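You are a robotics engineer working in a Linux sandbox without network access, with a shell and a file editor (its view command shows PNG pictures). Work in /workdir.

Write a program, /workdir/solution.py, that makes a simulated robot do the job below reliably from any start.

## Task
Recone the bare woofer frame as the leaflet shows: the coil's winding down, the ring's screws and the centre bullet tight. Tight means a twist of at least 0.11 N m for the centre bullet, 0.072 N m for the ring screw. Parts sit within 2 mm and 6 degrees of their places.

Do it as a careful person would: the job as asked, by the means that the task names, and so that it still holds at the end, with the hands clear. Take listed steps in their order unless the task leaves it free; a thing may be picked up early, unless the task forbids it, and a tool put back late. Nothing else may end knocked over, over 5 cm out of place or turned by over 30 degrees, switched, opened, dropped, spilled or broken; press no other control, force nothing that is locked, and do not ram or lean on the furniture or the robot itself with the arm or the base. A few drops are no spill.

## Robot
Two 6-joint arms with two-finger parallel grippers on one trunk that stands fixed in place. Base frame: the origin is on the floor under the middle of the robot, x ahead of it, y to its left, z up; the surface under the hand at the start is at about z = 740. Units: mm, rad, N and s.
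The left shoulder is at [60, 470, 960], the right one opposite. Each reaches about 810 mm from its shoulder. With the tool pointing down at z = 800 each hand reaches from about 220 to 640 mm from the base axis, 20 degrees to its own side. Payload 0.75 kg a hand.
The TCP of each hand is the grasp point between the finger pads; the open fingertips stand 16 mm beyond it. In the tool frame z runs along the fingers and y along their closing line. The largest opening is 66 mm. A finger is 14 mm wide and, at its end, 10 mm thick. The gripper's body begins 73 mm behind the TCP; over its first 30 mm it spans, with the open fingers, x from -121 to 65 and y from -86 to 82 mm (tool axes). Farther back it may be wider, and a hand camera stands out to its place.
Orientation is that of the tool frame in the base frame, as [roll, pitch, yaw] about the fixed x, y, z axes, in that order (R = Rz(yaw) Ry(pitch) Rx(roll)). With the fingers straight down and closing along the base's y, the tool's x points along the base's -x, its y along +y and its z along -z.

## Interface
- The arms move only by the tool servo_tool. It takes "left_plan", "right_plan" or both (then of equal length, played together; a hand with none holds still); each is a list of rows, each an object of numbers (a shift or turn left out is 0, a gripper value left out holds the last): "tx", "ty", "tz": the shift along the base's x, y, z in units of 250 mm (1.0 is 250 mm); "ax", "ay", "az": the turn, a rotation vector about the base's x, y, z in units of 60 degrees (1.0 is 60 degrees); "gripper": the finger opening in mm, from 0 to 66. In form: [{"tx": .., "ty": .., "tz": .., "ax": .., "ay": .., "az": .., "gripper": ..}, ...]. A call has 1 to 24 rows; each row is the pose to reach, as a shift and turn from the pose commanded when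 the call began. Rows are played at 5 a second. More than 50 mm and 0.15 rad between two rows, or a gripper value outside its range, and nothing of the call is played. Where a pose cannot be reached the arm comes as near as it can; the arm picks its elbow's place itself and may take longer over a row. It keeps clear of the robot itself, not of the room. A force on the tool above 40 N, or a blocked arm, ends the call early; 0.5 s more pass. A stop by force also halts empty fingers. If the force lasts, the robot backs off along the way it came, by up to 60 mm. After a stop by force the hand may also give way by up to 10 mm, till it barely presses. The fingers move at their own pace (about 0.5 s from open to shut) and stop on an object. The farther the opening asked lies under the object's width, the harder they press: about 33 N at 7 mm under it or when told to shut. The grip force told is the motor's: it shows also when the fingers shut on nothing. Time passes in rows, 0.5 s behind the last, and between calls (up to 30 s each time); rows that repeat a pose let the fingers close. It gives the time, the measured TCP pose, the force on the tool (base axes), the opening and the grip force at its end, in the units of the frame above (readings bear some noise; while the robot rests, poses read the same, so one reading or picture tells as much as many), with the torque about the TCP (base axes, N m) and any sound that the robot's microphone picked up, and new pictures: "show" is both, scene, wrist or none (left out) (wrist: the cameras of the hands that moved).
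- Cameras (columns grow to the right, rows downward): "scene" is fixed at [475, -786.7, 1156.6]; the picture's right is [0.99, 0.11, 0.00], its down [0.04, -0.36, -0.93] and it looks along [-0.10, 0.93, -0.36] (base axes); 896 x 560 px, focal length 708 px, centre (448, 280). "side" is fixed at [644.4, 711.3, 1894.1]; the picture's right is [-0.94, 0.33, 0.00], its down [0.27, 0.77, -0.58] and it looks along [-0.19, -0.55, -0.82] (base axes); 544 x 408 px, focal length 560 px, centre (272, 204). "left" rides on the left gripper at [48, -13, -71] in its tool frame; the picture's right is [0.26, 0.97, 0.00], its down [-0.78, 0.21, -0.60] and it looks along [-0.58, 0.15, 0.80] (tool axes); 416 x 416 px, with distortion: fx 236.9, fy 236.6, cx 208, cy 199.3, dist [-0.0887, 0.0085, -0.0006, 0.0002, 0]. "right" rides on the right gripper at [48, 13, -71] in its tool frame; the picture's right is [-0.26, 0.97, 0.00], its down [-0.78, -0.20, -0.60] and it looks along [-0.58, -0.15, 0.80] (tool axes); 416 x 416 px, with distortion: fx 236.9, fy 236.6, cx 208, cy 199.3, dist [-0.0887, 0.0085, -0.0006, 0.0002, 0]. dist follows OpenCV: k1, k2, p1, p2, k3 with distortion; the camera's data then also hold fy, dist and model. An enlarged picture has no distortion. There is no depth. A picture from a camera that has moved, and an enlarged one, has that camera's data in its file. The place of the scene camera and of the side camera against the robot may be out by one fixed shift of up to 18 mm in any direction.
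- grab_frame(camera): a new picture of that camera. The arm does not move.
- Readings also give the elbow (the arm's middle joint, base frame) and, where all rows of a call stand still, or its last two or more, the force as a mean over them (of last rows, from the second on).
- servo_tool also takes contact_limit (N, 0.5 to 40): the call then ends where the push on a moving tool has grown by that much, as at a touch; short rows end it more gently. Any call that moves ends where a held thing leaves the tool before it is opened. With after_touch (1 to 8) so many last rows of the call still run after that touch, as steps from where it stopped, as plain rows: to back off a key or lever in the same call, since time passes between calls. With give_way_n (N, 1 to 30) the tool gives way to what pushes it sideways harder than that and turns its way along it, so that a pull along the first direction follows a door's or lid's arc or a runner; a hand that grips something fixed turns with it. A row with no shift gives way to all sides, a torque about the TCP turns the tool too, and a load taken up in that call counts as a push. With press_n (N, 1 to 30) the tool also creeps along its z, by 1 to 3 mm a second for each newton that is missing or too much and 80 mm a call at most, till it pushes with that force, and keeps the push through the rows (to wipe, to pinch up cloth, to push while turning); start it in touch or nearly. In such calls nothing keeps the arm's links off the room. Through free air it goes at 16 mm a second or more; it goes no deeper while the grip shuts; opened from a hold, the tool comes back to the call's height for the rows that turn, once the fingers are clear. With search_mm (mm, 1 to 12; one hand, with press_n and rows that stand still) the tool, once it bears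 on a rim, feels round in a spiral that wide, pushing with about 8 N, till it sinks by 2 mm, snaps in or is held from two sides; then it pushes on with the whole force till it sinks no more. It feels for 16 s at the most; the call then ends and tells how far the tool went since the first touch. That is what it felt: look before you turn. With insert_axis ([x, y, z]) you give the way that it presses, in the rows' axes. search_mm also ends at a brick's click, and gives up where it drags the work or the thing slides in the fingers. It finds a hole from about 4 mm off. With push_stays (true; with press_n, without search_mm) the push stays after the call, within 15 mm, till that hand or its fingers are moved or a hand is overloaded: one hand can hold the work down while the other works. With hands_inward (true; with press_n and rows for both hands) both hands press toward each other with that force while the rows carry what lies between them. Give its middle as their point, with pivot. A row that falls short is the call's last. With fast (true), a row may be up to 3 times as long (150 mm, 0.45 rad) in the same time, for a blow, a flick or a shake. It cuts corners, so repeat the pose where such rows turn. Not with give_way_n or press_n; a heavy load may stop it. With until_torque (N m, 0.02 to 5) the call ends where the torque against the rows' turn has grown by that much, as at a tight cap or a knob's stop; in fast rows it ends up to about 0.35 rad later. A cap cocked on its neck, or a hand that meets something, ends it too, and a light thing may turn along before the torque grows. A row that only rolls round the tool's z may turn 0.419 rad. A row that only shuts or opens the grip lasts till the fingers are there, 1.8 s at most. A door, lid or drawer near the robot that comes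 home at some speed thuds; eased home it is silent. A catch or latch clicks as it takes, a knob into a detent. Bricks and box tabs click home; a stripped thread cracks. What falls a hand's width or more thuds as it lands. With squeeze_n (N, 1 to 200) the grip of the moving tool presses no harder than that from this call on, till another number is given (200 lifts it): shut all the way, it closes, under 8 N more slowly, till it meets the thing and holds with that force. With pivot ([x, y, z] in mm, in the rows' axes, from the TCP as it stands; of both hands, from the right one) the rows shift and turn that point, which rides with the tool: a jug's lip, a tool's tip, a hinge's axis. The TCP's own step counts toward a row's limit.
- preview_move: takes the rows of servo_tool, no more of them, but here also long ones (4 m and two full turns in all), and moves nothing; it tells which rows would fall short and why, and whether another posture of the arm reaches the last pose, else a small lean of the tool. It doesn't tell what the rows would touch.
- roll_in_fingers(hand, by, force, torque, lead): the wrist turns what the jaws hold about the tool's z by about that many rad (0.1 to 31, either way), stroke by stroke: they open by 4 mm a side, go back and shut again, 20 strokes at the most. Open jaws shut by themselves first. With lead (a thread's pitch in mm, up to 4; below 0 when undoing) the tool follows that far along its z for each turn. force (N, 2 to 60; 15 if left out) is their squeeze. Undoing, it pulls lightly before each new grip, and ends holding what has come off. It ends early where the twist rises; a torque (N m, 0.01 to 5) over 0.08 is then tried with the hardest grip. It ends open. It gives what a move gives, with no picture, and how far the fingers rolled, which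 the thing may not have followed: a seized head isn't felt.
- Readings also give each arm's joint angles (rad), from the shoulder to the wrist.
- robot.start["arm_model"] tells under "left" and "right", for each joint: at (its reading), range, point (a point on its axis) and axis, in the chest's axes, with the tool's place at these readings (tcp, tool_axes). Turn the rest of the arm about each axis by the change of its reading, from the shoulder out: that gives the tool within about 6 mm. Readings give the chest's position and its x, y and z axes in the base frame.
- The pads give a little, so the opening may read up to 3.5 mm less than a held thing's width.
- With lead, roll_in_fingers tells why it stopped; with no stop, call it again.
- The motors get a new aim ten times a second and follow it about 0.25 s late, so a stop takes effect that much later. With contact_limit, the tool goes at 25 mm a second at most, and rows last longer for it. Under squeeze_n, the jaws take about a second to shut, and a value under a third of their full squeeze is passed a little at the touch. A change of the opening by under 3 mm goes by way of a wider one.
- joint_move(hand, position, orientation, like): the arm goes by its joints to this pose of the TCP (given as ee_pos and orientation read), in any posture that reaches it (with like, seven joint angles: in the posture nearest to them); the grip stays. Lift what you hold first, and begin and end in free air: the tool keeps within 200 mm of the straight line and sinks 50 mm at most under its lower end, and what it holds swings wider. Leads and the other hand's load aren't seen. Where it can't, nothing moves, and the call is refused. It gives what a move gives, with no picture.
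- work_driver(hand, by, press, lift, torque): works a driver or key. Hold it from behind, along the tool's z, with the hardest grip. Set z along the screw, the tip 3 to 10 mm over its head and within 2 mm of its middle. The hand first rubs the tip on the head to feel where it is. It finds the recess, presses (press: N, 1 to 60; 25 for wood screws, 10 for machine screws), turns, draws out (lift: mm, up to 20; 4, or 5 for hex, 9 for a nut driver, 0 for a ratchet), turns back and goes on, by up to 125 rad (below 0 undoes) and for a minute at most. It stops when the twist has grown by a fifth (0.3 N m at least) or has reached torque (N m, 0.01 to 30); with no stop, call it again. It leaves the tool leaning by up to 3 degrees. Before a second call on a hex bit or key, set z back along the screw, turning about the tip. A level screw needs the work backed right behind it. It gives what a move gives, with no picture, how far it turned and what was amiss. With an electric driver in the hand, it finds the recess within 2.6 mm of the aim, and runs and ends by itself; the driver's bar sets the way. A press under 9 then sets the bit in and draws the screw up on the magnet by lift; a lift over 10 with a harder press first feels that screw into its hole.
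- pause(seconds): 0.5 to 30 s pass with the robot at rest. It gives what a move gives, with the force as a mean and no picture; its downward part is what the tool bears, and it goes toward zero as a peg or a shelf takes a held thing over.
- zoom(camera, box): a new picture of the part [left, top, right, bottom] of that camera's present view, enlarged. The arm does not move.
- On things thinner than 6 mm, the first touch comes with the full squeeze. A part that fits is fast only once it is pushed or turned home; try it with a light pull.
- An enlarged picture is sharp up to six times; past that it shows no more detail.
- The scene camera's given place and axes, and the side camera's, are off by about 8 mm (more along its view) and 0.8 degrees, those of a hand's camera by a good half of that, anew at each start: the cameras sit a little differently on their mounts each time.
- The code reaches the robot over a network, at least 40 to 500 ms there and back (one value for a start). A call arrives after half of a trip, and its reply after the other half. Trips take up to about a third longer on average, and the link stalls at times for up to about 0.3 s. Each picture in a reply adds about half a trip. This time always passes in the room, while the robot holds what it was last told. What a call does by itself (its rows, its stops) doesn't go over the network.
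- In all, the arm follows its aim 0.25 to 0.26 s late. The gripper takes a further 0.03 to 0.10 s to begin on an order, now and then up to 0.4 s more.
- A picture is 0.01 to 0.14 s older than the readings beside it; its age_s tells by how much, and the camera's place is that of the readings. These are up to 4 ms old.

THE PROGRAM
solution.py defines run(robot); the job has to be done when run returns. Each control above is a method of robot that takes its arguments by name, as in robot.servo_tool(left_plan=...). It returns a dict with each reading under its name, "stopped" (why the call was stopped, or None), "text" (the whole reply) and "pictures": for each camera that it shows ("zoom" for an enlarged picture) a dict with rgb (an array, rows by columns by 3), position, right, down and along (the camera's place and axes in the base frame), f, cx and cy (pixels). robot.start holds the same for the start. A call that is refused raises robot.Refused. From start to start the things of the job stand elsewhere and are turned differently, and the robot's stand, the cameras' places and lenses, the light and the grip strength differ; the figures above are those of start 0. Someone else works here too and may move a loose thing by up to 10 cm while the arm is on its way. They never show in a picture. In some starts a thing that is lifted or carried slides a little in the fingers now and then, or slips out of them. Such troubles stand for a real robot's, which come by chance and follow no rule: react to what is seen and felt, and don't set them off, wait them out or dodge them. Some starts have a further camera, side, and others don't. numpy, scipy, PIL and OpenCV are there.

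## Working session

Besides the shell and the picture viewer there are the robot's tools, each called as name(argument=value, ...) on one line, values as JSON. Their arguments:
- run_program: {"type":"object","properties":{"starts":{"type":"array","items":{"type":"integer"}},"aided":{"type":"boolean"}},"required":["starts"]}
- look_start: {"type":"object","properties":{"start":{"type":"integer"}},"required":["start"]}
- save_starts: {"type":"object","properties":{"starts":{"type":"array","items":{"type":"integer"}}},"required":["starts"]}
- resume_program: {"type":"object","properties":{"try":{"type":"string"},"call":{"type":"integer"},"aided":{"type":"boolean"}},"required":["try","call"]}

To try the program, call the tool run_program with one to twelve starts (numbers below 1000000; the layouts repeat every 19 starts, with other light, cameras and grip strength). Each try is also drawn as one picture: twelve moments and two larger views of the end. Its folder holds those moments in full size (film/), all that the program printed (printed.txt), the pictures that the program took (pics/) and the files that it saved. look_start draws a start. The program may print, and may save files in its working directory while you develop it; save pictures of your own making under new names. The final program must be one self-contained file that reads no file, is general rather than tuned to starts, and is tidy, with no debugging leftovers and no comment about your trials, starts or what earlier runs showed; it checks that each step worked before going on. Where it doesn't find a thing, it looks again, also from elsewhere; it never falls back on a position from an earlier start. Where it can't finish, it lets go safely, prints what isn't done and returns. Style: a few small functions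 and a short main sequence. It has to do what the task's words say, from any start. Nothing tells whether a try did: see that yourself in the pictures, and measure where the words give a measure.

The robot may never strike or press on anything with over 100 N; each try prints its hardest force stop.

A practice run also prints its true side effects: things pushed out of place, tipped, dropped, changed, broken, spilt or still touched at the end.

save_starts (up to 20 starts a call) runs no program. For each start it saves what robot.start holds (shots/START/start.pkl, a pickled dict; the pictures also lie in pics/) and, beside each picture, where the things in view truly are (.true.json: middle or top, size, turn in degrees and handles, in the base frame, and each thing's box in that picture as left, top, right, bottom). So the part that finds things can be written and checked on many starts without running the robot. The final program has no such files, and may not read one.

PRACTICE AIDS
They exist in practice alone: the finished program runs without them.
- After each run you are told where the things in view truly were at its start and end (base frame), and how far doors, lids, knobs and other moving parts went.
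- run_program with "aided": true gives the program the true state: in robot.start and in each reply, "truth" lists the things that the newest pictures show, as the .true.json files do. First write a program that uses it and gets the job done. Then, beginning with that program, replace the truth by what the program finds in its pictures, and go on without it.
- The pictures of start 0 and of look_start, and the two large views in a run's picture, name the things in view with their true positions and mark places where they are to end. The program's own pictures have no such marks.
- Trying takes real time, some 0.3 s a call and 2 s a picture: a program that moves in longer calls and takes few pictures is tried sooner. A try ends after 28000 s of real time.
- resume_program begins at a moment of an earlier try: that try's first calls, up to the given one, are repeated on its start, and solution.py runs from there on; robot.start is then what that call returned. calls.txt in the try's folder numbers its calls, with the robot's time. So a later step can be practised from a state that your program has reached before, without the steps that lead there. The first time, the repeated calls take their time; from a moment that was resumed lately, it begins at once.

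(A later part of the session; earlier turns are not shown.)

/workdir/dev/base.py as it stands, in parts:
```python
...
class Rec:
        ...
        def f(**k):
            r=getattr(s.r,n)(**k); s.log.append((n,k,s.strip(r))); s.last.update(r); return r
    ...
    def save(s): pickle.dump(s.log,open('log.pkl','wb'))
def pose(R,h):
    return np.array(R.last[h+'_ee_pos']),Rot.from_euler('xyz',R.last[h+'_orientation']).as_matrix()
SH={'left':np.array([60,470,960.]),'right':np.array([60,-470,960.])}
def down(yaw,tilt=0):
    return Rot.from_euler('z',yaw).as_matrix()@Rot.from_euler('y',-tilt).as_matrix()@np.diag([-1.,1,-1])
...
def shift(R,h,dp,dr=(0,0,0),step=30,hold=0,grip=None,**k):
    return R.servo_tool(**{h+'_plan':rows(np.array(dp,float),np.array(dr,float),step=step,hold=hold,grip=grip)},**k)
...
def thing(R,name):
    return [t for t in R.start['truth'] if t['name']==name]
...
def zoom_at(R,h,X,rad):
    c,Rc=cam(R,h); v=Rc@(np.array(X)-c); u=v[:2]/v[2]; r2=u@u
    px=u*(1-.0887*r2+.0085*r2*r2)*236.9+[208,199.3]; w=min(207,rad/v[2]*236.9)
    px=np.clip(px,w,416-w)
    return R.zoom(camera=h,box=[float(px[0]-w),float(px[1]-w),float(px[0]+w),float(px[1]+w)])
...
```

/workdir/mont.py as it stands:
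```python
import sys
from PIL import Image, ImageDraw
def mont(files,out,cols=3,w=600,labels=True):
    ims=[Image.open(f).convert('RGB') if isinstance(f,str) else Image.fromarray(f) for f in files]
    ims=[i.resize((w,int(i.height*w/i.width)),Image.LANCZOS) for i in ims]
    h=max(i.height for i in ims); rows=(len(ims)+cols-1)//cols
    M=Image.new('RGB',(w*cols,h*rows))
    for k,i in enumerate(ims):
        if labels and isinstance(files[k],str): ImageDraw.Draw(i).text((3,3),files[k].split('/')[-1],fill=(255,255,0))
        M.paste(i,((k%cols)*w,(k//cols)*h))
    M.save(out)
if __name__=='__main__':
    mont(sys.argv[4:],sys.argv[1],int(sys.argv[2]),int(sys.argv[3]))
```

run_program(starts=[1], aided=true)

```text
start 1: the program ran to its end; ended at 100 s after 103 calls; force stops 0; side effects: none; picture: runs/003_start1/film.png
truly, at the start (base frame, mm): bare woofer frame middle [359.0, 81.0, 776.0], turned -102.0 degrees; voice coil middle [403.0, 203.0, 760.0], turned -100.0 degrees; spider ring middle [338.0, 323.0, 754.0], turned -87.0 degrees; paper cone middle [495.0, 355.0, 754.0], turned -139.0 degrees; clamp ring middle [392.0, -195.0, 744.0], turned 4.0 degrees; centre bullet middle [504.0, -91.0, 777.0], turned -97.0 degrees; ring screw middle [574.0, 85.0, 749.0], turned -17.0 degrees; ring screw middle [382.0, -83.0, 749.0], turned 5.0 degrees; ring screw middle [560.0, 216.0, 749.0], turned -150.0 degrees; ring screw middle [494.0, 101.0, 749.0], turned 118.0 degrees; electric cross screwdriver middle [549.0, -148.0, 899.0], turned -90.0 degrees; way bar (green end pushed in: it drives in; red: o middle [544.0, -148.0, 848.0], slid to 5.0 (shut -5.0, open 5.0); cross screwdriver middle [550.0, -234.0, 841.0], turned -90.0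 degrees; electric cross screwdriver shaft middle [550.0, -148.0, 795.0], turned to -0.0 degrees (shut 0.0, open 360.0); leaflet middle [746.0, 225.0, 873.0], turned -84.0 degrees
truly, at the end (base frame, mm): bare woofer frame middle [359.0, 81.0, 776.0], turned -102.0 degrees; voice coil middle [403.0, 203.0, 760.0], turned -100.0 degrees; spider ring middle [338.0, 323.0, 754.0], turned -87.0 degrees; paper cone middle [495.0, 355.0, 754.0], turned -139.0 degrees; clamp ring middle [392.0, -195.0, 744.0], turned 4.0 degrees; centre bullet middle [504.0, -91.0, 777.0], turned -97.0 degrees; ring screw middle [574.0, 85.0, 749.0], turned -17.0 degrees; ring screw middle [382.0, -83.0, 749.0], turned 5.0 degrees; ring screw middle [560.0, 216.0, 749.0], turned -150.0 degrees; ring screw middle [494.0, 101.0, 749.0], turned 118.0 degrees; electric cross screwdriver middle [549.0, -148.0, 899.0], turned -90.0 degrees; way bar (green end pushed in: it drives in; red: o middle [544.0, -148.0, 848.0], slid to 5.0 (shut -5.0, open 5.0); cross screwdriver middle [550.0, -234.0, 841.0], turned -90.0 degrees; electric cross screwdriver shaft middle [550.0, -148.0, 795.0], turned to -0.0 degrees (shut 0.0, open 360.0); leaflet middle [746.0, 225.0, 873.0], turned -84.0 degrees
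truly, parts that move: way bar (green end pushed in: it drives in; red: o slides from -5 (shut) to 5 (open) mm: 5 at the start, 5 to 5 on the way, 5 at the end; electric cross screwdriver shaft turns from 0 (shut) to 360 (open) degrees: -0 at the start, -0 to -0 on the way, -0 at the end
.7 [360.   80.4 902. ] z [ 0.67 -0.72] F [-4.0, 7.3, -4.5] M [-0.35, -0.29, 0.02] q [0.916, 0.524, 0.0, 1.346, -0.002, 1.257, 0.0] w 0.1 20.8 None
step21 t 83.7 [359.8  80.6 902.3] z [ 0.63 -0.67] F [-4.1, 5.1, -4.7] M [-0.32, -0.26, -0.02] q [0.916, 0.524, 0.0, 1.344, -0.002, 1.258, 0.0] w 0.1 19.9 None
step21 t 84.7 [360.2  80.4 904. ] z [ 0.63 -0.67] F [-5.9, 8.1, -5.5] M [-0.34, -0.28, 0.0] q [0.916, 0.524, 0.0, 1.34, -0.002, 1.264, 0.0] w 0.1 20.0 None
step21 t 85.7 [360.3  80.2 904.4] z [ 0.63 -0.67] F [-2.9, 4.8, -4.9] M [-0.39, -0.29, -0.01] q [0.916, 0.524, 0.0, 1.339, -0.002, 1.264, 0.0] w 0.1 20.5 None
step21 t 86.7 [359.8  80.5 904.6] z [ 0.56 -0.58] F [-4.8, 7.2, -6.4] M [-0.34, -0.29, -0.03] q [0.916, 0.524, 0.0, 1.339, -0.002, 1.267, 0.0] w 0.1 20.4 None
step2-1 t 87.7 [360.   80.2 905. ] z [ 0.56 -0.58] F [-5.9, 8.2, -4.6] M [-0.25, -0.22, -0.02] q [0.916, 0.524, 0.0, 1.337, -0.002, 1.267, 0.0] w 0.1 20.5 None
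step2-1 t 88.7 [360.2  80.1 905.2] z [ 0.63 -0.67] F [2.2, -1.8, -0.5] M [0.23, 0.14, -0.01] q [0.916, 0.524, 0.0, 1.337, -0.002, 1.267, 0.0] w 0.1 20.3 None
step2-1 t 89.6 [360.2  80.  905.3] z [ 0.63 -0.67] F [-3.3, 4.8, -1.9] M [0.18, 0.17, -0.01] q [0.916, 0.522, 0.0, 1.335, -0.002, 1.267, 0.0] w 0.1 20.8 None
step2-1 t 90.6 [360.5  79.6 905.5] z [ 0.74 -0.81] F [5.4, -4.4, 0.7] M [0.38, 0.28, 0.0] q [0.916, 0.522, 0.0, 1.335, -0.002, 1.265, 0.0] w 0.1 20.1 None
step2-1 t 91.6 [360.6  79.4 905.5] z [ 0.74 -0.81] F [2.5, -1.8, 1.5] M [0.36, 0.28, 0.0] q [0.916, 0.522, 0.0, 1.335, -0.002, 1.264, 0.0] w 0.1 20.2 None
step2-1 t 92.6 [361.   78.7 905.5] z [ 0.95 -1.08] F [6.6, -8.8, 3.0] M [0.38, 0.26, 0.0] q [0.916, 0.522, 0.0, 1.335, -0.002, 1.26, 0.0] w 0.1 20.5 None
step2-1 t 93.5 [361.1  78.7 905.3] z [ 0.95 -1.08] F [3.9, -5.2, 2.3] M [0.38, 0.3, -0.04] q [0.916, 0.522, 0.0, 1.337, -0.002, 1.258, 0.0] w 0.1 20.4 None
step2-1 t 94.5 [361.3  78.3 905.2] z [ 0.98 -1.12] F [4.3, -4.8, 3.3] M [0.41, 0.26, -0.01] q [0.916, 0.522, 0.0, 1.337, -0.002, 1.257, 0.0] w 0.1 20.6 None
step2-1 t 95.5 [361.6  78.1 904.2] z [ 1.05 -1.22] F [6.8, -7.7, 2.7] M [0.34, 0.28, -0.02] q [0.916, 0.522, 0.0, 1.339, -0.002, 1.251, 0.0] w 0.1 20.6 None
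step2-1 t 96.5 [361.6  78.2 904. ] z [ 1.05 -1.22] F [4.1, -4.8, 2.6] M [0.22, 0.14, 0.0] q [0.916, 0.522, 0.0, 1.34, -0.002, 1.251, 0.0] w 0.1 20.3 None
pause t 100.4 [361.   78.4 903.7] z [ 0.98 -1.12] F [3.1, -4.4, 2.6] M [0.27, 0.18, -0.01] q [0.916, 0.522, 0.0, 1.342, -0.002, 1.251, 0.0] w 0.1 20.2 None
```

```bash
cd /workdir; ls runs/*/ | tail -12
```

```text
pics
printed.txt
solution.py

runs/003_start1/:
calls.txt
film
film.png
log.pkl
pics
printed.txt
solution.py
```

```bash
cd /workdir; cut -c1-200 runs/003_start1/printed.txt | sed 's/ w .*None//' | head -90; ls runs/003_start1/pics/*.png; python3 mont.py v/a.png 4 416 runs/003_start1/pics/0{0[1-9],1[0-9],2[0-9]}*.png
```

```text
clock: 2.6
left_ee_pos: [359.2, 85.2, 957.2]
left_orientation: [-3.136, 0.005, 2.232]
left_wrist_force: [-12.8, 16.0, -5.4]
left_moment: [-0.25, -0.31, 0.04]
left_gripper_width: 66.0
left_finger_force: 0.0
left_joint angles: [0.908, 0.471, 0.0, 1.244, 0.005, 1.421, -0.003]
left_elbow: [178.3, 319.7, 1197.7]
right_ee_pos: [342.1, -89.8, 991.4]
right_orientation: [-3.133, -0.007, -3.14]
right_wrist_force: [5.4, 6.7, 4.1]
right_moment: [-0.28, 0.29, -0.01]
right_gripper_width: 66.0
right_finger_force: 0.1
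right_joint angles: [0.932, 0.419, 0.0, 1.215, 0.0, 1.52, 0.929]
right_elbow: [164.6, -328.0, 1209.9]
left joints allow a turn about the tool's z of: [2.967, -2.967]
chest position: [-0.1, -0.1, 959.9]
chest axes: [[1.0, 0.0, 0.0], [0.0, 1.0, 0.0], [0.0, 0.0, 1.0]]
first t 2.6 [359.2  85.2 957.2] z [-0.08 -0.42] F [-12.8, 16.0, -5.4] M [-0.25, -0.31, 0.04] q [0.908, 0.471, 0.0, 1.244, 0.005, 1.421, -0.003]
corr t 3.6 [358.8  80.2 955.6] z [-0.18 -0.29] F [-12.1, 17.5, -5.1] M [-0.35, -0.29, -0.02] q [0.915, 0.49, 0.0, 1.218, 0.005, 1.431, -0.003]
corr t 4.6 [358.3  80.5 956.3] z [-0.07  0.24] F [-12.4, 17.4, -5.5] M [-0.4, -0.2, 0.05] q [0.918, 0.492, 0.0, 1.215, -0.002, 1.44, -0.003]
corr t 5.6 [358.5  80.4 956.2] z [-0.07  0.24] F [-9.6, 12.3, -1.8] M [0.03, -0.02, 0.0] q [0.918, 0.492, 0.0, 1.213, -0.002, 1.44, -0.002]
dz150 t 8.7 [291.1 169.2 955.5] z [-0.02 -0.31] F [10.0, -13.9, 0.5] M [0.41, 0.19, 0.01] q [0.915, 0.119, 0.0, 1.777, 0.003, 1.244, -0.002]
dz100 t 12.3 [317.4 135.4 905.7] z [ 0.26 -0.3 ] F [-8.9, 12.5, -2.3] M [-0.38, -0.22, 0.01] q [0.915, 0.305, 0.0, 1.686, 0.0, 1.143, 0.0]
dz50 t 15.8 [334.4 111.9 855.7] z [-0.2   0.21] F [-10.6, 11.9, 1.6] M [0.43, 0.18, 0.02] q [0.918, 0.473, 0.0, 1.6, -0.002, 1.073, 0.002]
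dz25 t 19.3 [359.2  80.7 830.5] z [-0.05  0.03] F [-11.6, 15.2, 0.5] M [-0.33, -0.21, -0.02] q [0.916, 0.628, 0.0, 1.417, 0.0, 1.098, 0.002]
free t 24.3 [528.8 159.8 865.5] z [  9.98 -13.62] F [-11.9, 7.9, 1.9] M [0.22, 0.4, -0.04] q [0.545, 0.644, 0.0, 1.295, 0.14, 0.93, -0.445]
g66 t 25.9 [529.2 159.8 865.6] z [ 10.07 -13.55] F [-9.2, 6.2, 2.3] M [0.19, 0.34, -0.03] q [0.545, 0.644, 0.0, 1.295, 0.14, 0.93, -0.445]
g30 t 28.5 [530.8 160.  865.7] z [ 10.11 -13.86] F [-5.6, 2.9, 1.9] M [0.29, 0.33, -0.01] q [0.541, 0.644, 0.0, 1.293, 0.145, 0.927, -0.452]
g9 t 31.1 [531.2 159.8 866.2] z [ 10.27 -13.87] F [-16.0, 9.8, -0.9] M [-0.23, -0.27, 0.07] q [0.541, 0.646, 0.0, 1.292, 0.145, 0.927, -0.452]
g0 t 33.4 [531.5 159.7 866.2] z [ 10.3  -13.92] F [-3.5, 2.7, 2.4] M [0.11, 0.25, -0.04] q [0.541, 0.646, 0.0, 1.29, 0.145, 0.927, -0.452]
over t 37.4 [359.5  81.  883.7] z [-0.01  0.35] F [-0.7, 1.2, -8.6] M [-0.29, -0.36, -0.06] q [0.916, 0.557, 0.0, 1.354, -0.003, 1.236, 0.005]
step01 t 38.3 [359.7  80.5 885.1] z [0.06 0.26] F [-0.9, 0.7, -9.6] M [-0.3, -0.34, 0.01] q [0.916, 0.555, 0.0, 1.351, -0.003, 1.239, 0.003]
step01 t 39.3 [360.5  80.2 886.8] z [0.16 0.13] F [-2.7, 1.7, -9.1] M [-0.27, -0.38, -0.03] q [0.915, 0.555, 0.0, 1.346, -0.003, 1.243, 0.002]
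step01 t 40.3 [361.3  79.5 888.3] z [ 0.3  -0.06] F [-3.3, 2.5, -8.0] M [-0.28, -0.32, 0.04] q [0.915, 0.555, 0.0, 1.34, -0.003, 1.244, 0.0]
step01 t 41.5 [362.7  79.9 889.3] z [ 0.3  -0.06] F [-3.9, 2.7, -8.2] M [-0.28, -0.39, -0.03] q [0.913, 0.553, 0.0, 1.339, -0.003, 1.246, -0.002]
step01 t 42.4 [363.5  79.8 890.1] z [ 0.34 -0.1 ] F [-4.1, 4.3, -7.1] M [-0.32, -0.34, -0.02] q [0.911, 0.553, 0.0, 1.337, -0.003, 1.246, -0.003]
step01 t 43.4 [364.5  79.7 891. ] z [ 0.48 -0.28] F [-3.6, 5.0, -5.8] M [-0.31, -0.34, -0.03] q [0.909, 0.553, 0.0, 1.333, -0.003, 1.248, -0.005]
step01 t 44.4 [365.5  79.8 892.5] z [ 0.48 -0.28] F [-5.3, 5.4, -7.1] M [-0.31, -0.35, -0.01] q [0.908, 0.553, 0.0, 1.33, -0.003, 1.251, -0.005]
step01 t 45.4 [366.5  79.6 893.6] z [ 0.58 -0.42] F [-5.5, 6.8, -6.0] M [-0.31, -0.35, -0.01] q [0.906, 0.552, 0.0, 1.326, -0.003, 1.251, -0.007]
step01 t 46.4 [367.3  80.  894.2] z [ 0.58 -0.42] F [-5.1, 6.2, -5.0] M [-0.29, -0.35, -0.01] q [0.904, 0.552, 0.0, 1.325, -0.003, 1.251, -0.009]
step01 t 47.4 [368.8  79.6 895.6] z [ 0.72 -0.6 ] F [-7.3, 8.2, -5.7] M [-0.25, -0.37, -0.01] q [0.902, 0.552, 0.0, 1.319, -0.003, 1.255, -0.01]
step0-1 t 48.4 [369.   79.5 895.9] z [ 0.79 -0.69] F [-0.7, -0.6, -3.0] M [-0.08, -0.18, 0.01] q [0.902, 0.552, 0.0, 1.318, -0.003, 1.257, -0.01]
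step0-1 t 49.4 [369.   79.4 896.1] z [ 0.79 -0.69] F [-0.2, -0.1, -3.3] M [-0.1, -0.2, -0.03] q [0.902, 0.552, 0.0, 1.318, -0.003, 1.257, -0.01]
step0-1 t 50.3 [368.9  79.3 896.6] z [ 0.79 -0.69] F [7.6, -8.0, -0.9] M [0.08, -0.07, -0.07] q [0.902, 0.552, 0.0, 1.318, -0.003, 1.257, -0.01]
step0-1 t 51.3 [368.5  79.1 896.6] z [ 0.79 -0.69] F [9.0, -11.1, 0.8] M [0.29, 0.13, -0.02] q [0.904, 0.552, 0.0, 1.318, -0.003, 1.257, -0.01]
step0-1 t 52.3 [368.1  78.9 896.2] z [ 0.79 -0.69] F [8.3, -7.4, -0.3] M [0.07, -0.04, -0.08] q [0.904, 0.552, 0.0, 1.318, -0.003, 1.257, -0.009]
step0-1 t 53.3 [366.8  79.5 895.6] z [ 0.58 -0.42] F [10.9, -12.9, 0.4] M [0.32, 0.13, -0.04] q [0.906, 0.552, 0.0, 1.323, -0.003, 1.257, -0.007]
step0-1 t 54.3 [365.5  79.4 894.6] z [ 0.51 -0.33] F [11.1, -14.8, 1.9] M [0.38, 0.22, -0.09] q [0.908, 0.55, 0.0, 1.326, -0.003, 1.255, -0.005]
step0-1 t 55.3 [363.8  79.2 893.6] z [ 0.48 -0.28] F [12.4, -15.7, 0.9] M [0.39, 0.22, -0.06] q [0.911, 0.55, 0.0, 1.33, -0.003, 1.255, -0.003]
step0-1 t 56.2 [362.7  79.5 892.8] z [ 0.34 -0.1 ] F [12.9, -16.4, -1.4] M [0.36, 0.22, -0.08] q [0.913, 0.55, 0.0, 1.333, -0.003, 1.253, -0.002]
step0-1 t 57.3 [361.9  78.9 892.6] z [ 0.41 -0.19] F [13.4, -15.2, -0.2] M [0.38, 0.24, -0.05] q [0.915, 0.55, 0.0, 1.333, -0.003, 1.251, 0.0]
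step11 t 58.3 [360.7  80.5 890.5] z [0.23 0.03] F [14.0, -18.3, -1.0] M [0.39, 0.27, -0.03] q [0.915, 0.548, 0.0, 1.342, -0.003, 1.25, 0.0]
step11 t 59.3 [360.1  81.2 890.2] z [0.23 0.03] F [13.8, -18.0, -1.2] M [0.37, 0.26, -0.03] q [0.915, 0.546, 0.0, 1.349, -0.003, 1.246, 0.0]
step11 t 60.3 [359.6  82.  889.9] z [0.23 0.03] F [13.4, -18.3, -0.6] M [0.38, 0.25, 0.02] q [0.915, 0.543, 0.0, 1.354, -0.003, 1.243, 0.0]
step11 t 61.2 [359.6  82.1 889.9] z [ 0.14 -0.04] F [13.3, -18.1, -0.6] M [0.37, 0.21, -0.03] q [0.915, 0.543, 0.0, 1.356, -0.003, 1.243, 0.0]
step11 t 62.2 [359.   82.7 890.6] z [ 0.14 -0.04] F [13.0, -17.9, -1.3] M [0.3, 0.14, 0.01] q [0.915, 0.538, 0.0, 1.36, -0.003, 1.241, 0.0]
step11 t 63.2 [359.2  84.  890.6] z [ 0.14 -0.04] F [12.9, -17.5, -1.5] M [0.38, 0.22, 0.02] q [0.913, 0.536, 0.0, 1.365, -0.003, 1.239, -0.002]
step11 t 64.1 [358.9  84.9 890.3] z [ 0.14 -0.04] F [12.2, -17.5, -0.4] M [0.38, 0.23, 0.01] q [0.911, 0.532, 0.0, 1.372, -0.003, 1.236, -0.002]
step11 t 65.2 [359.   86.3 890.1] z [ 0.14 -0.04] F [13.7, -18.6, -1.3] M [0.36, 0.23, 0.02] q [0.909, 0.531, 0.0, 1.375, -0.003, 1.234, -0.003]
step11 t 66.2 [359.1  87.  890.2] z [ 0.14 -0.04] F [13.4, -18.4, -2.0] M [0.39, 0.24, -0.01] q [0.908, 0.527, 0.0, 1.381, -0.002, 1.232, -0.005]
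step11 t 67.1 [359.8  87.7 890.2] z [ 0.14 -0.04] F [11.6, -16.3, -1.9] M [0.32, 0.19, 0.01] q [0.908, 0.527, 0.0, 1.381, -0.002, 1.232, -0.007]
step1-1 t 68.1 [359.8  87.8 890.3] z [ 0.14 -0.04] F [10.9, -16.1, -2.3] M [0.34, 0.21, 0.01] q [0.906, 0.527, 0.0, 1.382, -0.002, 1.232, -0.007]
step1-1 t 69.1 [359.8  87.8 890.4] z [ 0.14 -0.04] F [7.0, -8.9, -3.3] M [0.12, 0.03, 0.0] q [0.906, 0.525, 0.0, 1.382, -0.002, 1.232, -0.007]
step1-1 t 70.1 [359.8  87.8 890.7] z [ 0.21 -0.13] F [2.4, -2.5, -3.8] M [0.07, 0.03, -0.03] q [0.906, 0.525, 0.0, 1.382, -0.002, 1.232, -0.007]
step1-1 t 71.0 [360.1  87.4 891.7] z [ 0.25 -0.17] F [-3.0, 5.0, -6.4] M [-0.18, -0.15, -0.04] q [0.908, 0.525, 0.0, 1.381, -0.002, 1.232, -0.007]
step1-1 t 72.0 [360.2  85.7 892.8] z [ 0.46 -0.44] F [-4.9, 7.0, -6.1] M [-0.26, -0.22, -0.02] q [0.909, 0.525, 0.0, 1.375, -0.002, 1.232, -0.005]
step1-1 t 73.0 [360.3  85.2 893.8] z [ 0.53 -0.53] F [-4.1, 7.5, -6.7] M [-0.37, -0.3, -0.05] q [0.909, 0.525, 0.0, 1.374, -0.002, 1.232, -0.005]
step1-1 t 73.9 [361.8  83.5 896.8] z [ 0.74 -0.81] F [-6.6, 9.3, -4.7] M [-0.36, -0.31, -0.05] q [0.909, 0.524, 0.0, 1.363, -0.002, 1.237, -0.005]
step1-1 t 74.9 [361.1  82.6 897.3] z [ 0.74 -0.81] F [-5.6, 9.5, -4.6] M [-0.31, -0.29, -0.06] q [0.911, 0.524, 0.0, 1.361, -0.002, 1.237, -0.003]
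step1-1 t 75.8 [360.7  81.8 897.6] z [ 0.74 -0.81] F [-6.6, 9.6, -5.0] M [-0.31, -0.24, -0.08] q [0.913, 0.524, 0.0, 1.36, -0.002, 1.237, -0.002]
step1-1 t 76.8 [361.2  80.6 899.5] z [ 0.95 -1.08] F [-7.9, 11.6, -5.0] M [-0.37, -0.28, 0.02] q [0.913, 0.524, 0.0, 1.354, -0.002, 1.239, -0.002]
step21 t 77.8 [360.7  80.  899.8] z [ 0.95 -1.08] F [-6.2, 8.7, -3.3] M [-0.39, -0.3, -0.02] q [0.915, 0.524, 0.0, 1.353, -0.002, 1.241, 0.0]
step21 t 78.8 [360.3  80.4 900. ] z [ 0.81 -0.9 ] F [-6.3, 10.7, -4.3] M [-0.33, -0.29, -0.04] q [0.915, 0.524, 0.0, 1.353, -0.002, 1.244, 0.0]
step21 t 79.8 [360.6  80.1 901.2] z [ 0.81 -0.9 ] F [-6.4, 9.8, -6.4] M [-0.33, -0.27, -0.04] q [0.915, 0.524, 0.0, 1.347, -0.002, 1.25, 0.0]
step21 t 80.8 [360.4  80.2 901.4] z [ 0.74 -0.81] F [-5.2, 6.3, -3.8] M [-0.37, -0.27, -0.03] q [0.915, 0.524, 0.0, 1.347, -0.002, 1.251, 0.0]
step21 t 81.7 [360.4  80.  901.7] z [ 0.74 -0.81] F [-3.8, 5.9, -4.9] M [-0.35, -0.27, -0.02] q [0.916, 0.524, 0.0, 1.346, -0.002, 1.253, 0.0]
step21 t 82.7 [360.   80.4 902. ] z [ 0.67 -0.72] F [-4.0, 7.3, -4.5] M [-0.35, -0.29, 0.02] q [0.916, 0.524, 0.0, 1.346, -0.002, 1.257, 0.0]
step21 t 83.7 [359.8  80.6 902.3] z [ 0.63 -0.67] F [-4.1, 5.1, -4.7] M [-0.32, -0.26, -0.02] q [0.916, 0.524, 0.0, 1.344, -0.002, 1.258, 0.0]
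step21 t 84.7 [360.2  80.4 904. ] z [ 0.63 -0.67] F [-5.9, 8.1, -5.5] M [-0.34, -0.28, 0.0] q [0.916, 0.524, 0.0, 1.34, -0.002, 1.264, 0.0]
step21 t 85.7 [360.3  80.2 904.4] z [ 0.63 -0.67] F [-2.9, 4.8, -4.9] M [-0.39, -0.29, -0.01] q [0.916, 0.524, 0.0, 1.339, -0.002, 1.264, 0.0]
step21 t 86.7 [359.8  80.5 904.6] z [ 0.56 -0.58] F [-4.8, 7.2, -6.4] M [-0.34, -0.29, -0.03] q [0.916, 0.524, 0.0, 1.339, -0.002, 1.267, 0.0]
step2-1 t 87.7 [360.   80.2 905. ] z [ 0.56 -0.58] F [-5.9, 8.2, -4.6] M [-0.25, -0.22, -0.02] q [0.916, 0.524, 0.0, 1.337, -0.002, 1.267, 0.0]
step2-1 t 88.7 [360.2  80.1 905.2] z [ 0.63 -0.67] F [2.2, -1.8, -0.5] M [0.23, 0.14, -0.01] q [0.916, 0.524, 0.0, 1.337, -0.002, 1.267, 0.0]
step2-1 t 89.6 [360.2  80.  905.3] z [ 0.63 -0.67] F [-3.3, 4.8, -1.9] M [0.18, 0.17, -0.01] q [0.916, 0.522, 0.0, 1.335, -0.002, 1.267, 0.0]
step2-1 t 90.6 [360.5  79.6 905.5] z [ 0.74 -0.81] F [5.4, -4.4, 0.7] M [0.38, 0.28, 0.0] q [0.916, 0.522, 0.0, 1.335, -0.002, 1.265, 0.0]
step2-1 t 91.6 [360.6  79.4 905.5] z [ 0.74 -0.81] F [2.5, -1.8, 1.5] M [0.36, 0.28, 0.0] q [0.916, 0.522, 0.0, 1.335, -0.002, 1.264, 0.0]
step2-1 t 92.6 [361.   78.7 905.5] z [ 0.95 -1.08] F [6.6, -8.8, 3.0] M [0.38, 0.26, 0.0] q [0.916, 0.522, 0.0, 1.335, -0.002, 1.26, 0.0]
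runs/003_start1/pics/000_left.png
runs/003_start1/pics/000_right.png
runs/003_start1/pics/000_scene.png
runs/003_start1/pics/000_side.png
runs/003_start1/pics/006_left.png
runs/003_start1/pics/009_left.png
runs/003_start1/pics/010_zoom.png
runs/003_start1/pics/011_zoom.png
runs/003_start1/pics/015_left.png
runs/003_start1/pics/016_zoom.png
runs/003_start1/pics/017_zoom.png
runs/003_start1/pics/020_left.png
runs/003_start1/pics/021_zoom.png
runs/003_start1/pics/022_zoom.png
runs/003_start1/pics/026_left.png
runs/003_start1/pics/027_zoom.png
runs/003_start1/pics/028_zoom.png
runs/003_start1/pics/029_zoom.png
runs/003_start1/pics/034_left.png
runs/003_start1/pics/035_zoom.png
runs/003_start1/pics/038_left.png
runs/003_start1/pics/039_zoom.png
runs/003_start1/pics/041_left.png
runs/003_start1/pics/042_zoom.png
runs/003_start1/pics/044_left.png
runs/003_start1/pics/046_zoom.png
```

```bash
cd /workdir; python3 mont.py v/a.png 5 400 $(ls runs/003_start1/pics/*.png | tail -n +6)
```

```text
(no output)
```

View /workdir/v/a.png

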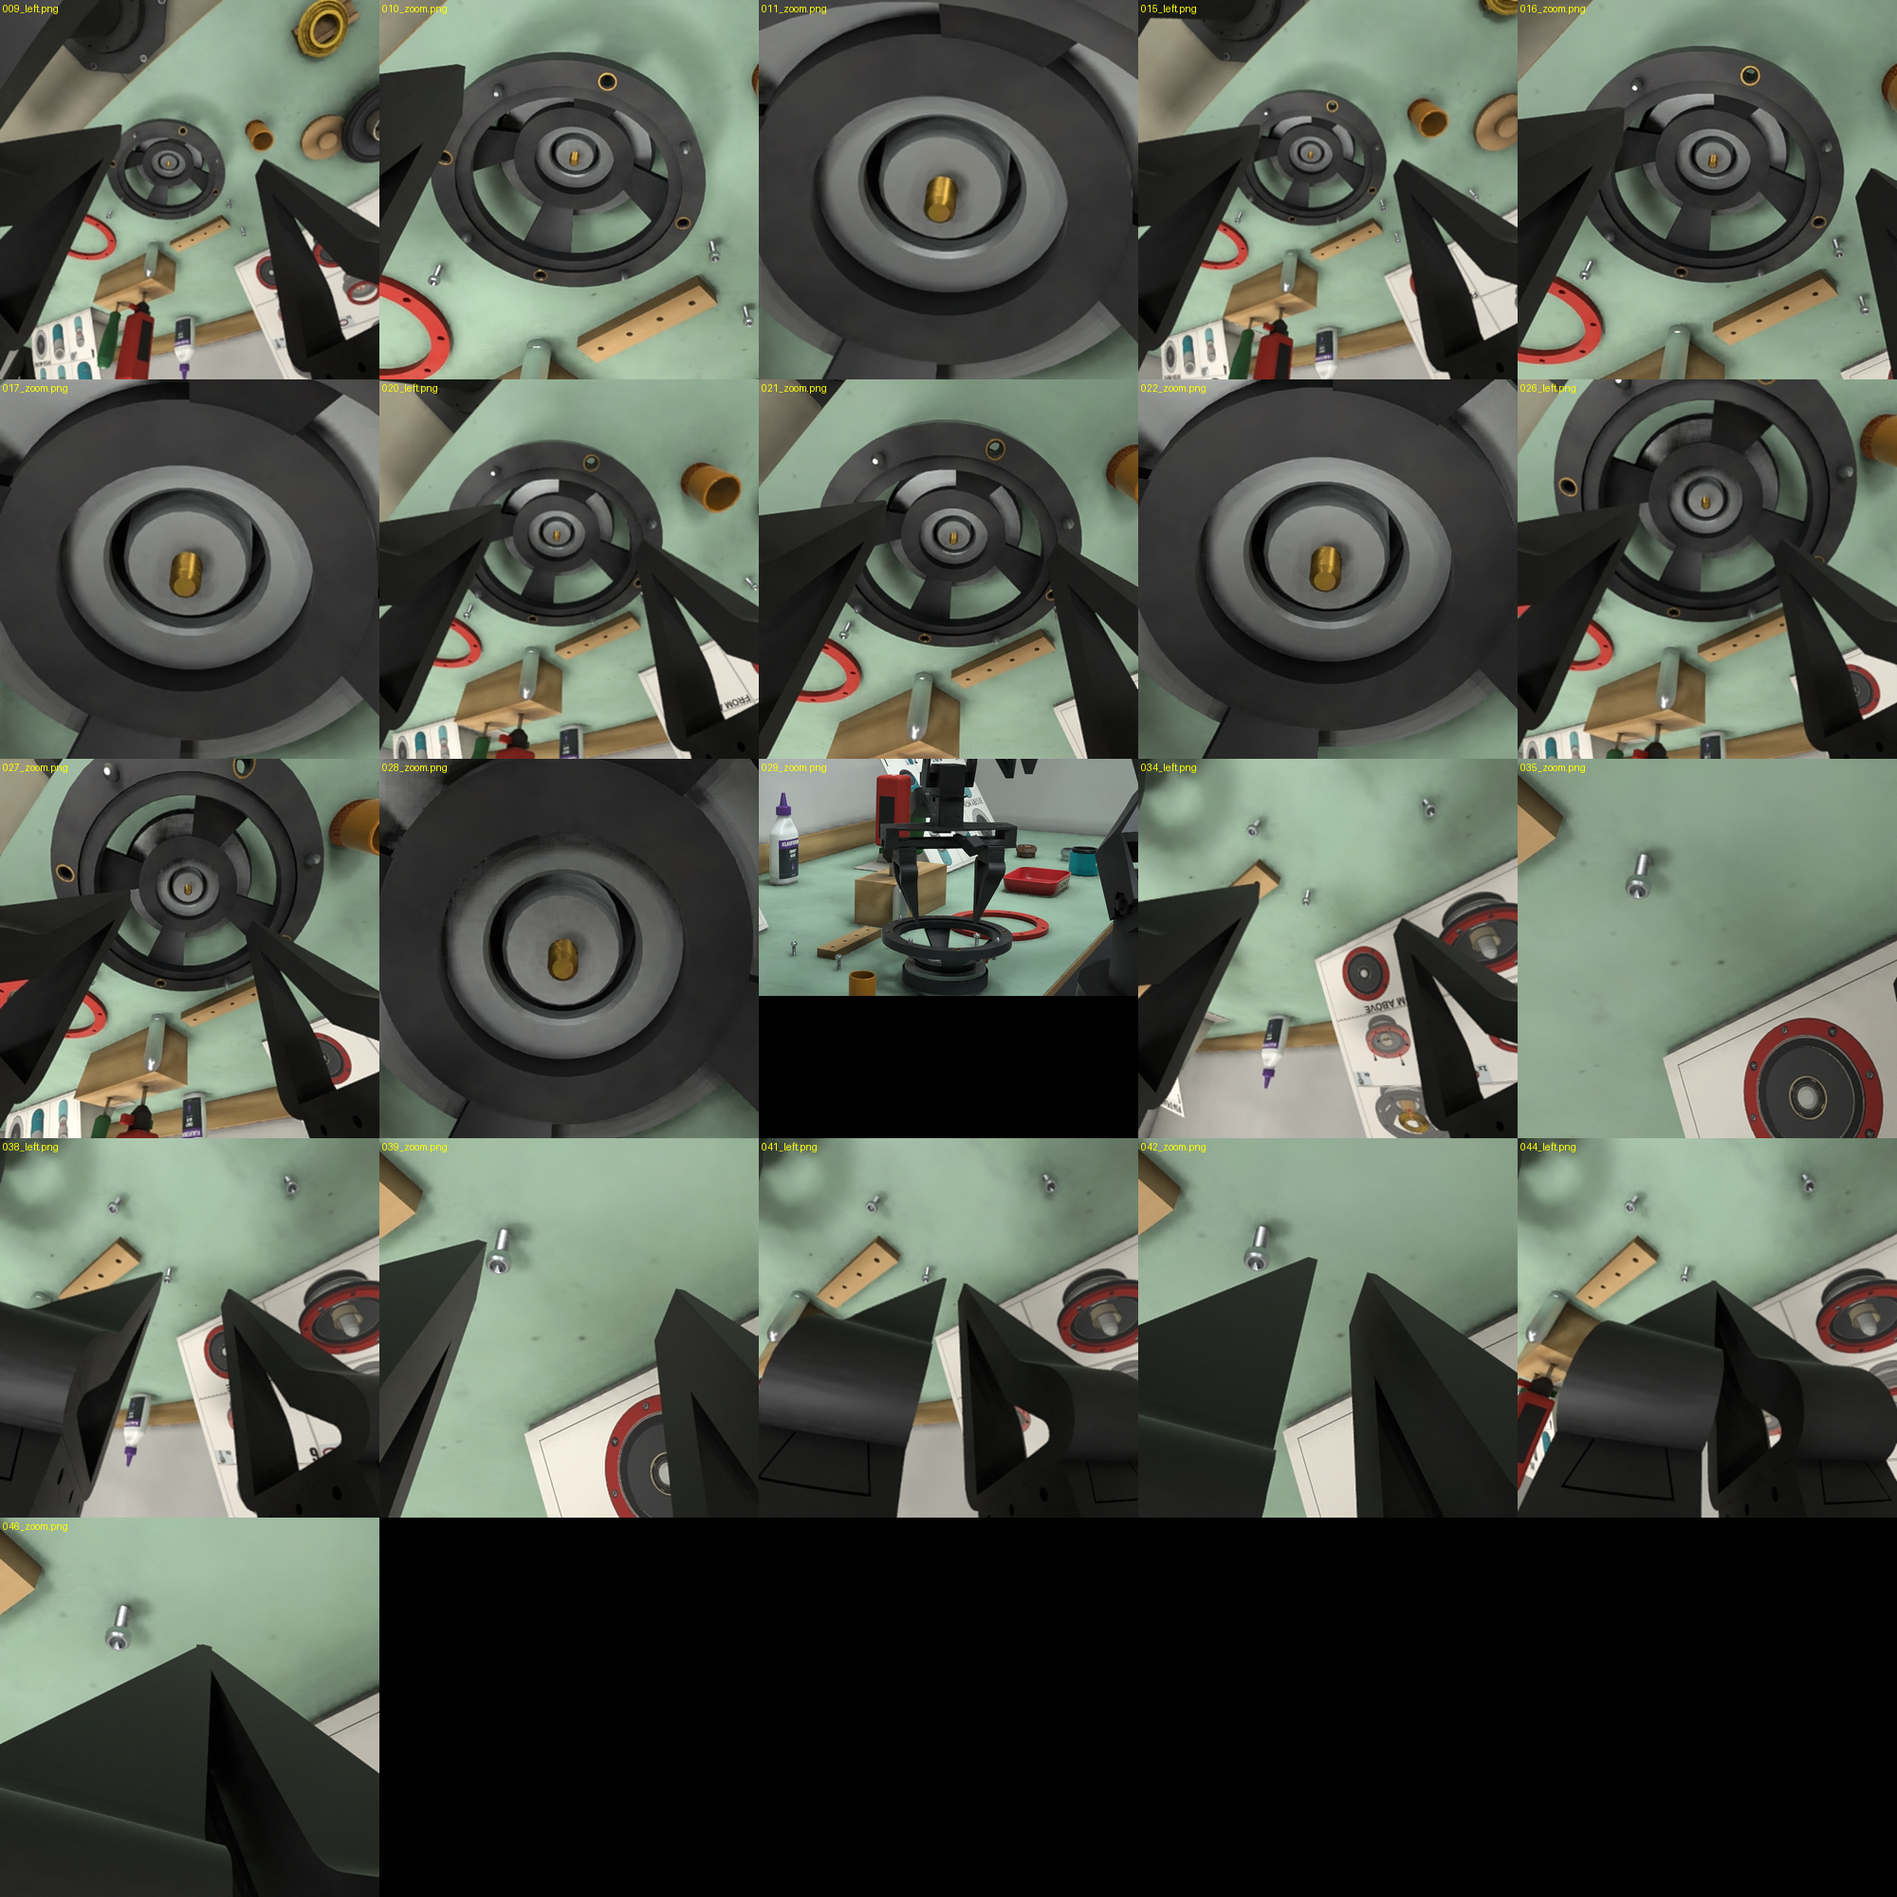

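```bash
cd /workdir; cat > dev/e2.py <<'E'
def long_goto(R,h,p,M):
    p0,M0=pose(R,h); dp=np.array(p)-p0; dr=Rot.from_matrix(M@M0.T).as_rotvec()
    n=int(np.ceil(max(np.linalg.norm(dp)/700,np.linalg.norm(dr)/2.7,1e-3)))
    for i in range(n): shift(R,h,dp/n,dr/n)
def run(robot):
    R=Rec(robot); rng=np.random.default_rng(1)
    try:
        F=np.array(thing(R,'bare woofer frame')[0]['centre']); F[2]=806
        G=np.array(thing(R,'clamp ring')[0]['centre']); G[2]=748
        for h,s in (('right',-1),('left',1)):
            long_goto(R,h,[250,s*400,1030],down(-s*.3))
        for h,s in (('left',1),('right',-1)):
            n=0
            while n<26:
                p=np.array([rng.uniform(230,420),F[1]+s*rng.uniform(-20,200),rng.uniform(870,980)])
                az=np.arctan2(*(p-SH[h])[1::-1]); tilt=rng.choice([0,0,.2,.4,.6]); yaw=az+rng.choice([0,0,0,1])*rng.uniform(-1.6,1.6)
                M=down(yaw,tilt)
                if np.linalg.norm(p-M[:,2]*200-SH[h])>590: continue
                v=M.T@(F-p)-[48,0,-71]; ang=np.arctan2(-v[0],v[2])
                if abs(v[1])/np.linalg.norm(v)>.25 or not .25<ang<.7 or np.linalg.norm(v)>330: continue
                long_goto(R,h,p,M); n+=1
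                zoom_at(R,h,F,105)
                if n%6==0:
                    for d in ([0,0,25],[0,0,-12]):
                        shift(R,h,d); shift(R,h,-np.array(d)); zoom_at(R,h,F,105)
            if h=='left': names=['voice coil','spider ring','paper cone']
            else: names=['clamp ring','centre bullet']
            for nm in names:
                t=thing(R,nm)[0]; X=np.array(t['centre']); az=np.arctan2(*(X-SH[h])[1::-1]); u=np.array([np.cos(az),np.sin(az),0])
                for back,dz,tilt in ((30,130,0),(130,130,.3)):
                    long_goto(R,h,X-u*back+[0,0,dz],down(az,tilt)); zoom_at(R,h,X,max(t['size'])*.75)
                shift(R,h,[0,0,100])
            long_goto(R,h,[250,s*400,1030],down(-s*.3))
    finally:
        R.save()
E
cat dev/base.py dev/e2.py > solution.py
```

```text
(no output)
```

run_program(starts=[0,10], aided=true)

```text
start 0: the program ran to its end; ended at 166 s after 181 calls; force stops 1, the hardest at 46 N; side effects: wf tools power was pushed out of place; picture: runs/004_start0/film.png
truly, at the start (base frame, mm): bare woofer frame middle [360.0, -36.0, 776.0], turned -84.0 degrees; voice coil middle [370.0, 335.0, 760.0], turned 162.0 degrees; spider ring middle [331.0, 232.0, 754.0], turned -90.0 degrees; paper cone middle [497.0, 289.0, 754.0], turned -97.0 degrees; clamp ring middle [356.0, -215.0, 744.0], turned -88.0 degrees; centre bullet middle [605.0, -184.0, 777.0], turned -32.0 degrees; ring screw middle [470.0, -179.0, 749.0], turned -28.0 degrees; ring screw middle [520.0, 70.0, 749.0], turned -96.0 degrees; ring screw middle [472.0, -54.0, 749.0], turned 24.0 degrees; ring screw middle [468.0, -250.0, 749.0], turned -104.0 degrees; electric cross screwdriver middle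 [549.0, -247.0, 899.0], turned -90.0 degrees; way bar (green end pushed in: it drives in; red: o middle [544.0, -247.0, 848.0], slid to 5.0 (shut -5.0, open 5.0); cross screwdriver middle [550.0, -334.0, 841.0], turned -90.0 degrees; electric cross screwdriver shaft middle [550.0, -247.0, 795.0], turned to -0.0 degrees (shut 0.0, open 360.0)
truly, at the end (base frame, mm): bare woofer frame middle [360.0, -36.0, 776.0], turned -84.0 degrees; voice coil middle [370.0, 335.0, 760.0], turned 162.0 degrees; spider ring middle [331.0, 232.0, 754.0], turned -90.0 degrees; paper cone middle [497.0, 289.0, 754.0], turned -97.0 degrees; clamp ring middle [356.0, -215.0, 744.0], turned -88.0 degrees; centre bullet middle [605.0, -184.0, 777.0], turned -32.0 degrees; ring screw middle [470.0, -179.0, 749.0], turned -28.0 degrees; ring screw middle [520.0, 70.0, 749.0], turned -96.0 degrees; ring screw middle [472.0, -54.0, 749.0], turned 24.0 degrees; ring screw middle [468.0, -250.0, 749.0], turned -104.0 degrees; cross screwdriver middle [550.0, -334.0, 841.0], turned -90.0 degrees; electric cross screwdriver middle [547.0, -245.0, 899.0], turned -21.0 degrees; way bar (green end pushed in: it drives in; red: o middle [547.0, -250.0, 849.0], slid to 5.0 (shut -5.0, open 5.0); scrap tray middle [420.0, -590.0, 754.0], turned -90.0 degrees; electric cross screwdriver shaft middle [550.0, -247.0, 795.0], turned to -233.1 degrees (shut 0.0, open 360.0)
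truly, parts that move: way bar (green end pushed in: it drives in; red: o slides from -5 (shut) to 5 (open) mm: 5 at the start, 5 to 5 on the way, 5 at the end; electric cross screwdriver shaft turns from 0 (shut) to 360 (open) degrees: -0 at the start, -233.1 to -0 on the way, -233.1 at the end

start 10: the program ran to its end; ended at 182 s after 181 calls; force stops 0; side effects: none; picture: runs/004_start10/film.png
truly, at the start (base frame, mm): bare woofer frame middle [377.0, 22.0, 776.0], turned -87.0 degrees; voice coil middle [316.0, 398.0, 760.0], turned 11.0 degrees; spider ring middle [335.0, 280.0, 754.0], turned -90.0 degrees; paper cone middle [464.0, 281.0, 758.0], turned -126.0 degrees; clamp ring middle [361.0, -159.0, 744.0], turned -95.0 degrees; centre bullet middle [517.0, 156.0, 777.0], turned 169.0 degrees; ring screw middle [455.0, 150.0, 749.0], turned 104.0 degrees; ring screw middle [472.0, -127.0, 749.0], turned 177.0 degrees; ring screw middle [421.0, -244.0, 749.0], turned -151.0 degrees; ring screw middle [479.0, -69.0, 749.0], turned -163.0 degrees; electric cross screwdriver middle [549.0, -198.0, 899.0], turned -90.0 degrees; way bar (green end pushed in: it drives in; red: o middle [544.0, -198.0, 848.0], slid to 5.0 (shut -5.0, open 5.0); cross screwdriver middle [550.0, -284.0, 841.0], turned -90.0 degrees; electric cross screwdriver shaft middle [550.0, -198.0, 795.0], turned to -0.0 degrees (shut 0.0, open 360.0)
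truly, at the end (base frame, mm): bare woofer frame middle [377.0, 22.0, 776.0], turned -87.0 degrees; voice coil middle [316.0, 398.0, 760.0], turned 11.0 degrees; spider ring middle [335.0, 280.0, 754.0], turned -90.0 degrees; paper cone middle [464.0, 281.0, 758.0], turned -126.0 degrees; clamp ring middle [361.0, -159.0, 744.0], turned -95.0 degrees; centre bullet middle [517.0, 156.0, 777.0], turned 169.0 degrees; ring screw middle [455.0, 150.0, 749.0], turned 104.0 degrees; ring screw middle [472.0, -127.0, 749.0], turned 177.0 degrees; ring screw middle [421.0, -244.0, 749.0], turned -151.0 degrees; ring screw middle [479.0, -69.0, 749.0], turned -163.0 degrees; cross screwdriver middle [550.0, -284.0, 841.0], turned -90.0 degrees; scrap tray middle [420.0, -540.0, 754.0], turned -90.0 degrees; electric cross screwdriver middle [549.0, -198.0, 899.0], turned -90.0 degrees; way bar (green end pushed in: it drives in; red: o middle [544.0, -198.0, 848.0], slid to 5.0 (shut -5.0, open 5.0); electric cross screwdriver shaft middle [550.0, -198.0, 795.0], turned to -0.0 degrees (shut 0.0, open 360.0)
truly, parts that move: way bar (green end pushed in: it drives in; red: o slides from -5 (shut) to 5 (open) mm: 5 at the start, 5 to 5 on the way, 5 at the end; electric cross screwdriver shaft turns from 0 (shut) to 360 (open) degrees: -0 at the start, -0 to -0 on the way, -0 at the end
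```

```bash
cd /workdir; cat > dev/load.py <<'E'
import pickle,glob,json,numpy as np,cv2
from PIL import Image
def load(run):
    log=pickle.load(open(f'{run}/log.pkl','rb'))
    fs=sorted([f for f in glob.glob(f'{run}/pics/*.png') if not f.split('/')[-1].startswith('000_')],key=lambda f:int(f.split('/')[-1].split('_')[0]))
    out=[];last=dict(log[0][2]);i=0
    for k,(n,a,r) in enumerate(log[1:]):
        last.update({x:y for x,y in r.items() if x!='pictures'})
        for c,p in (r.get('pictures') or {}).items():
            p=dict(p); p['file']=fs[i]; i+=1; p['rgb']=np.array(Image.open(p['file']).convert('RGB')); p['cam']=a.get('camera',c); p['read']=dict(last); p['call']=k+1
            out.append(p)
    return log,out
E
python3 -c "
import sys; sys.path.insert(0,'dev')
from load import *; from mont import mont
log,P=load('runs/004_start10'); print(len(P))
L=[p for p in P if p['cam']=='left']; Rr=[p for p in P if p['cam']=='right']
mont([p['file'] for p in L[-6:]+Rr[-4:]+L[:2]],'v/a.png',4,416)
"
```

```text
78
```

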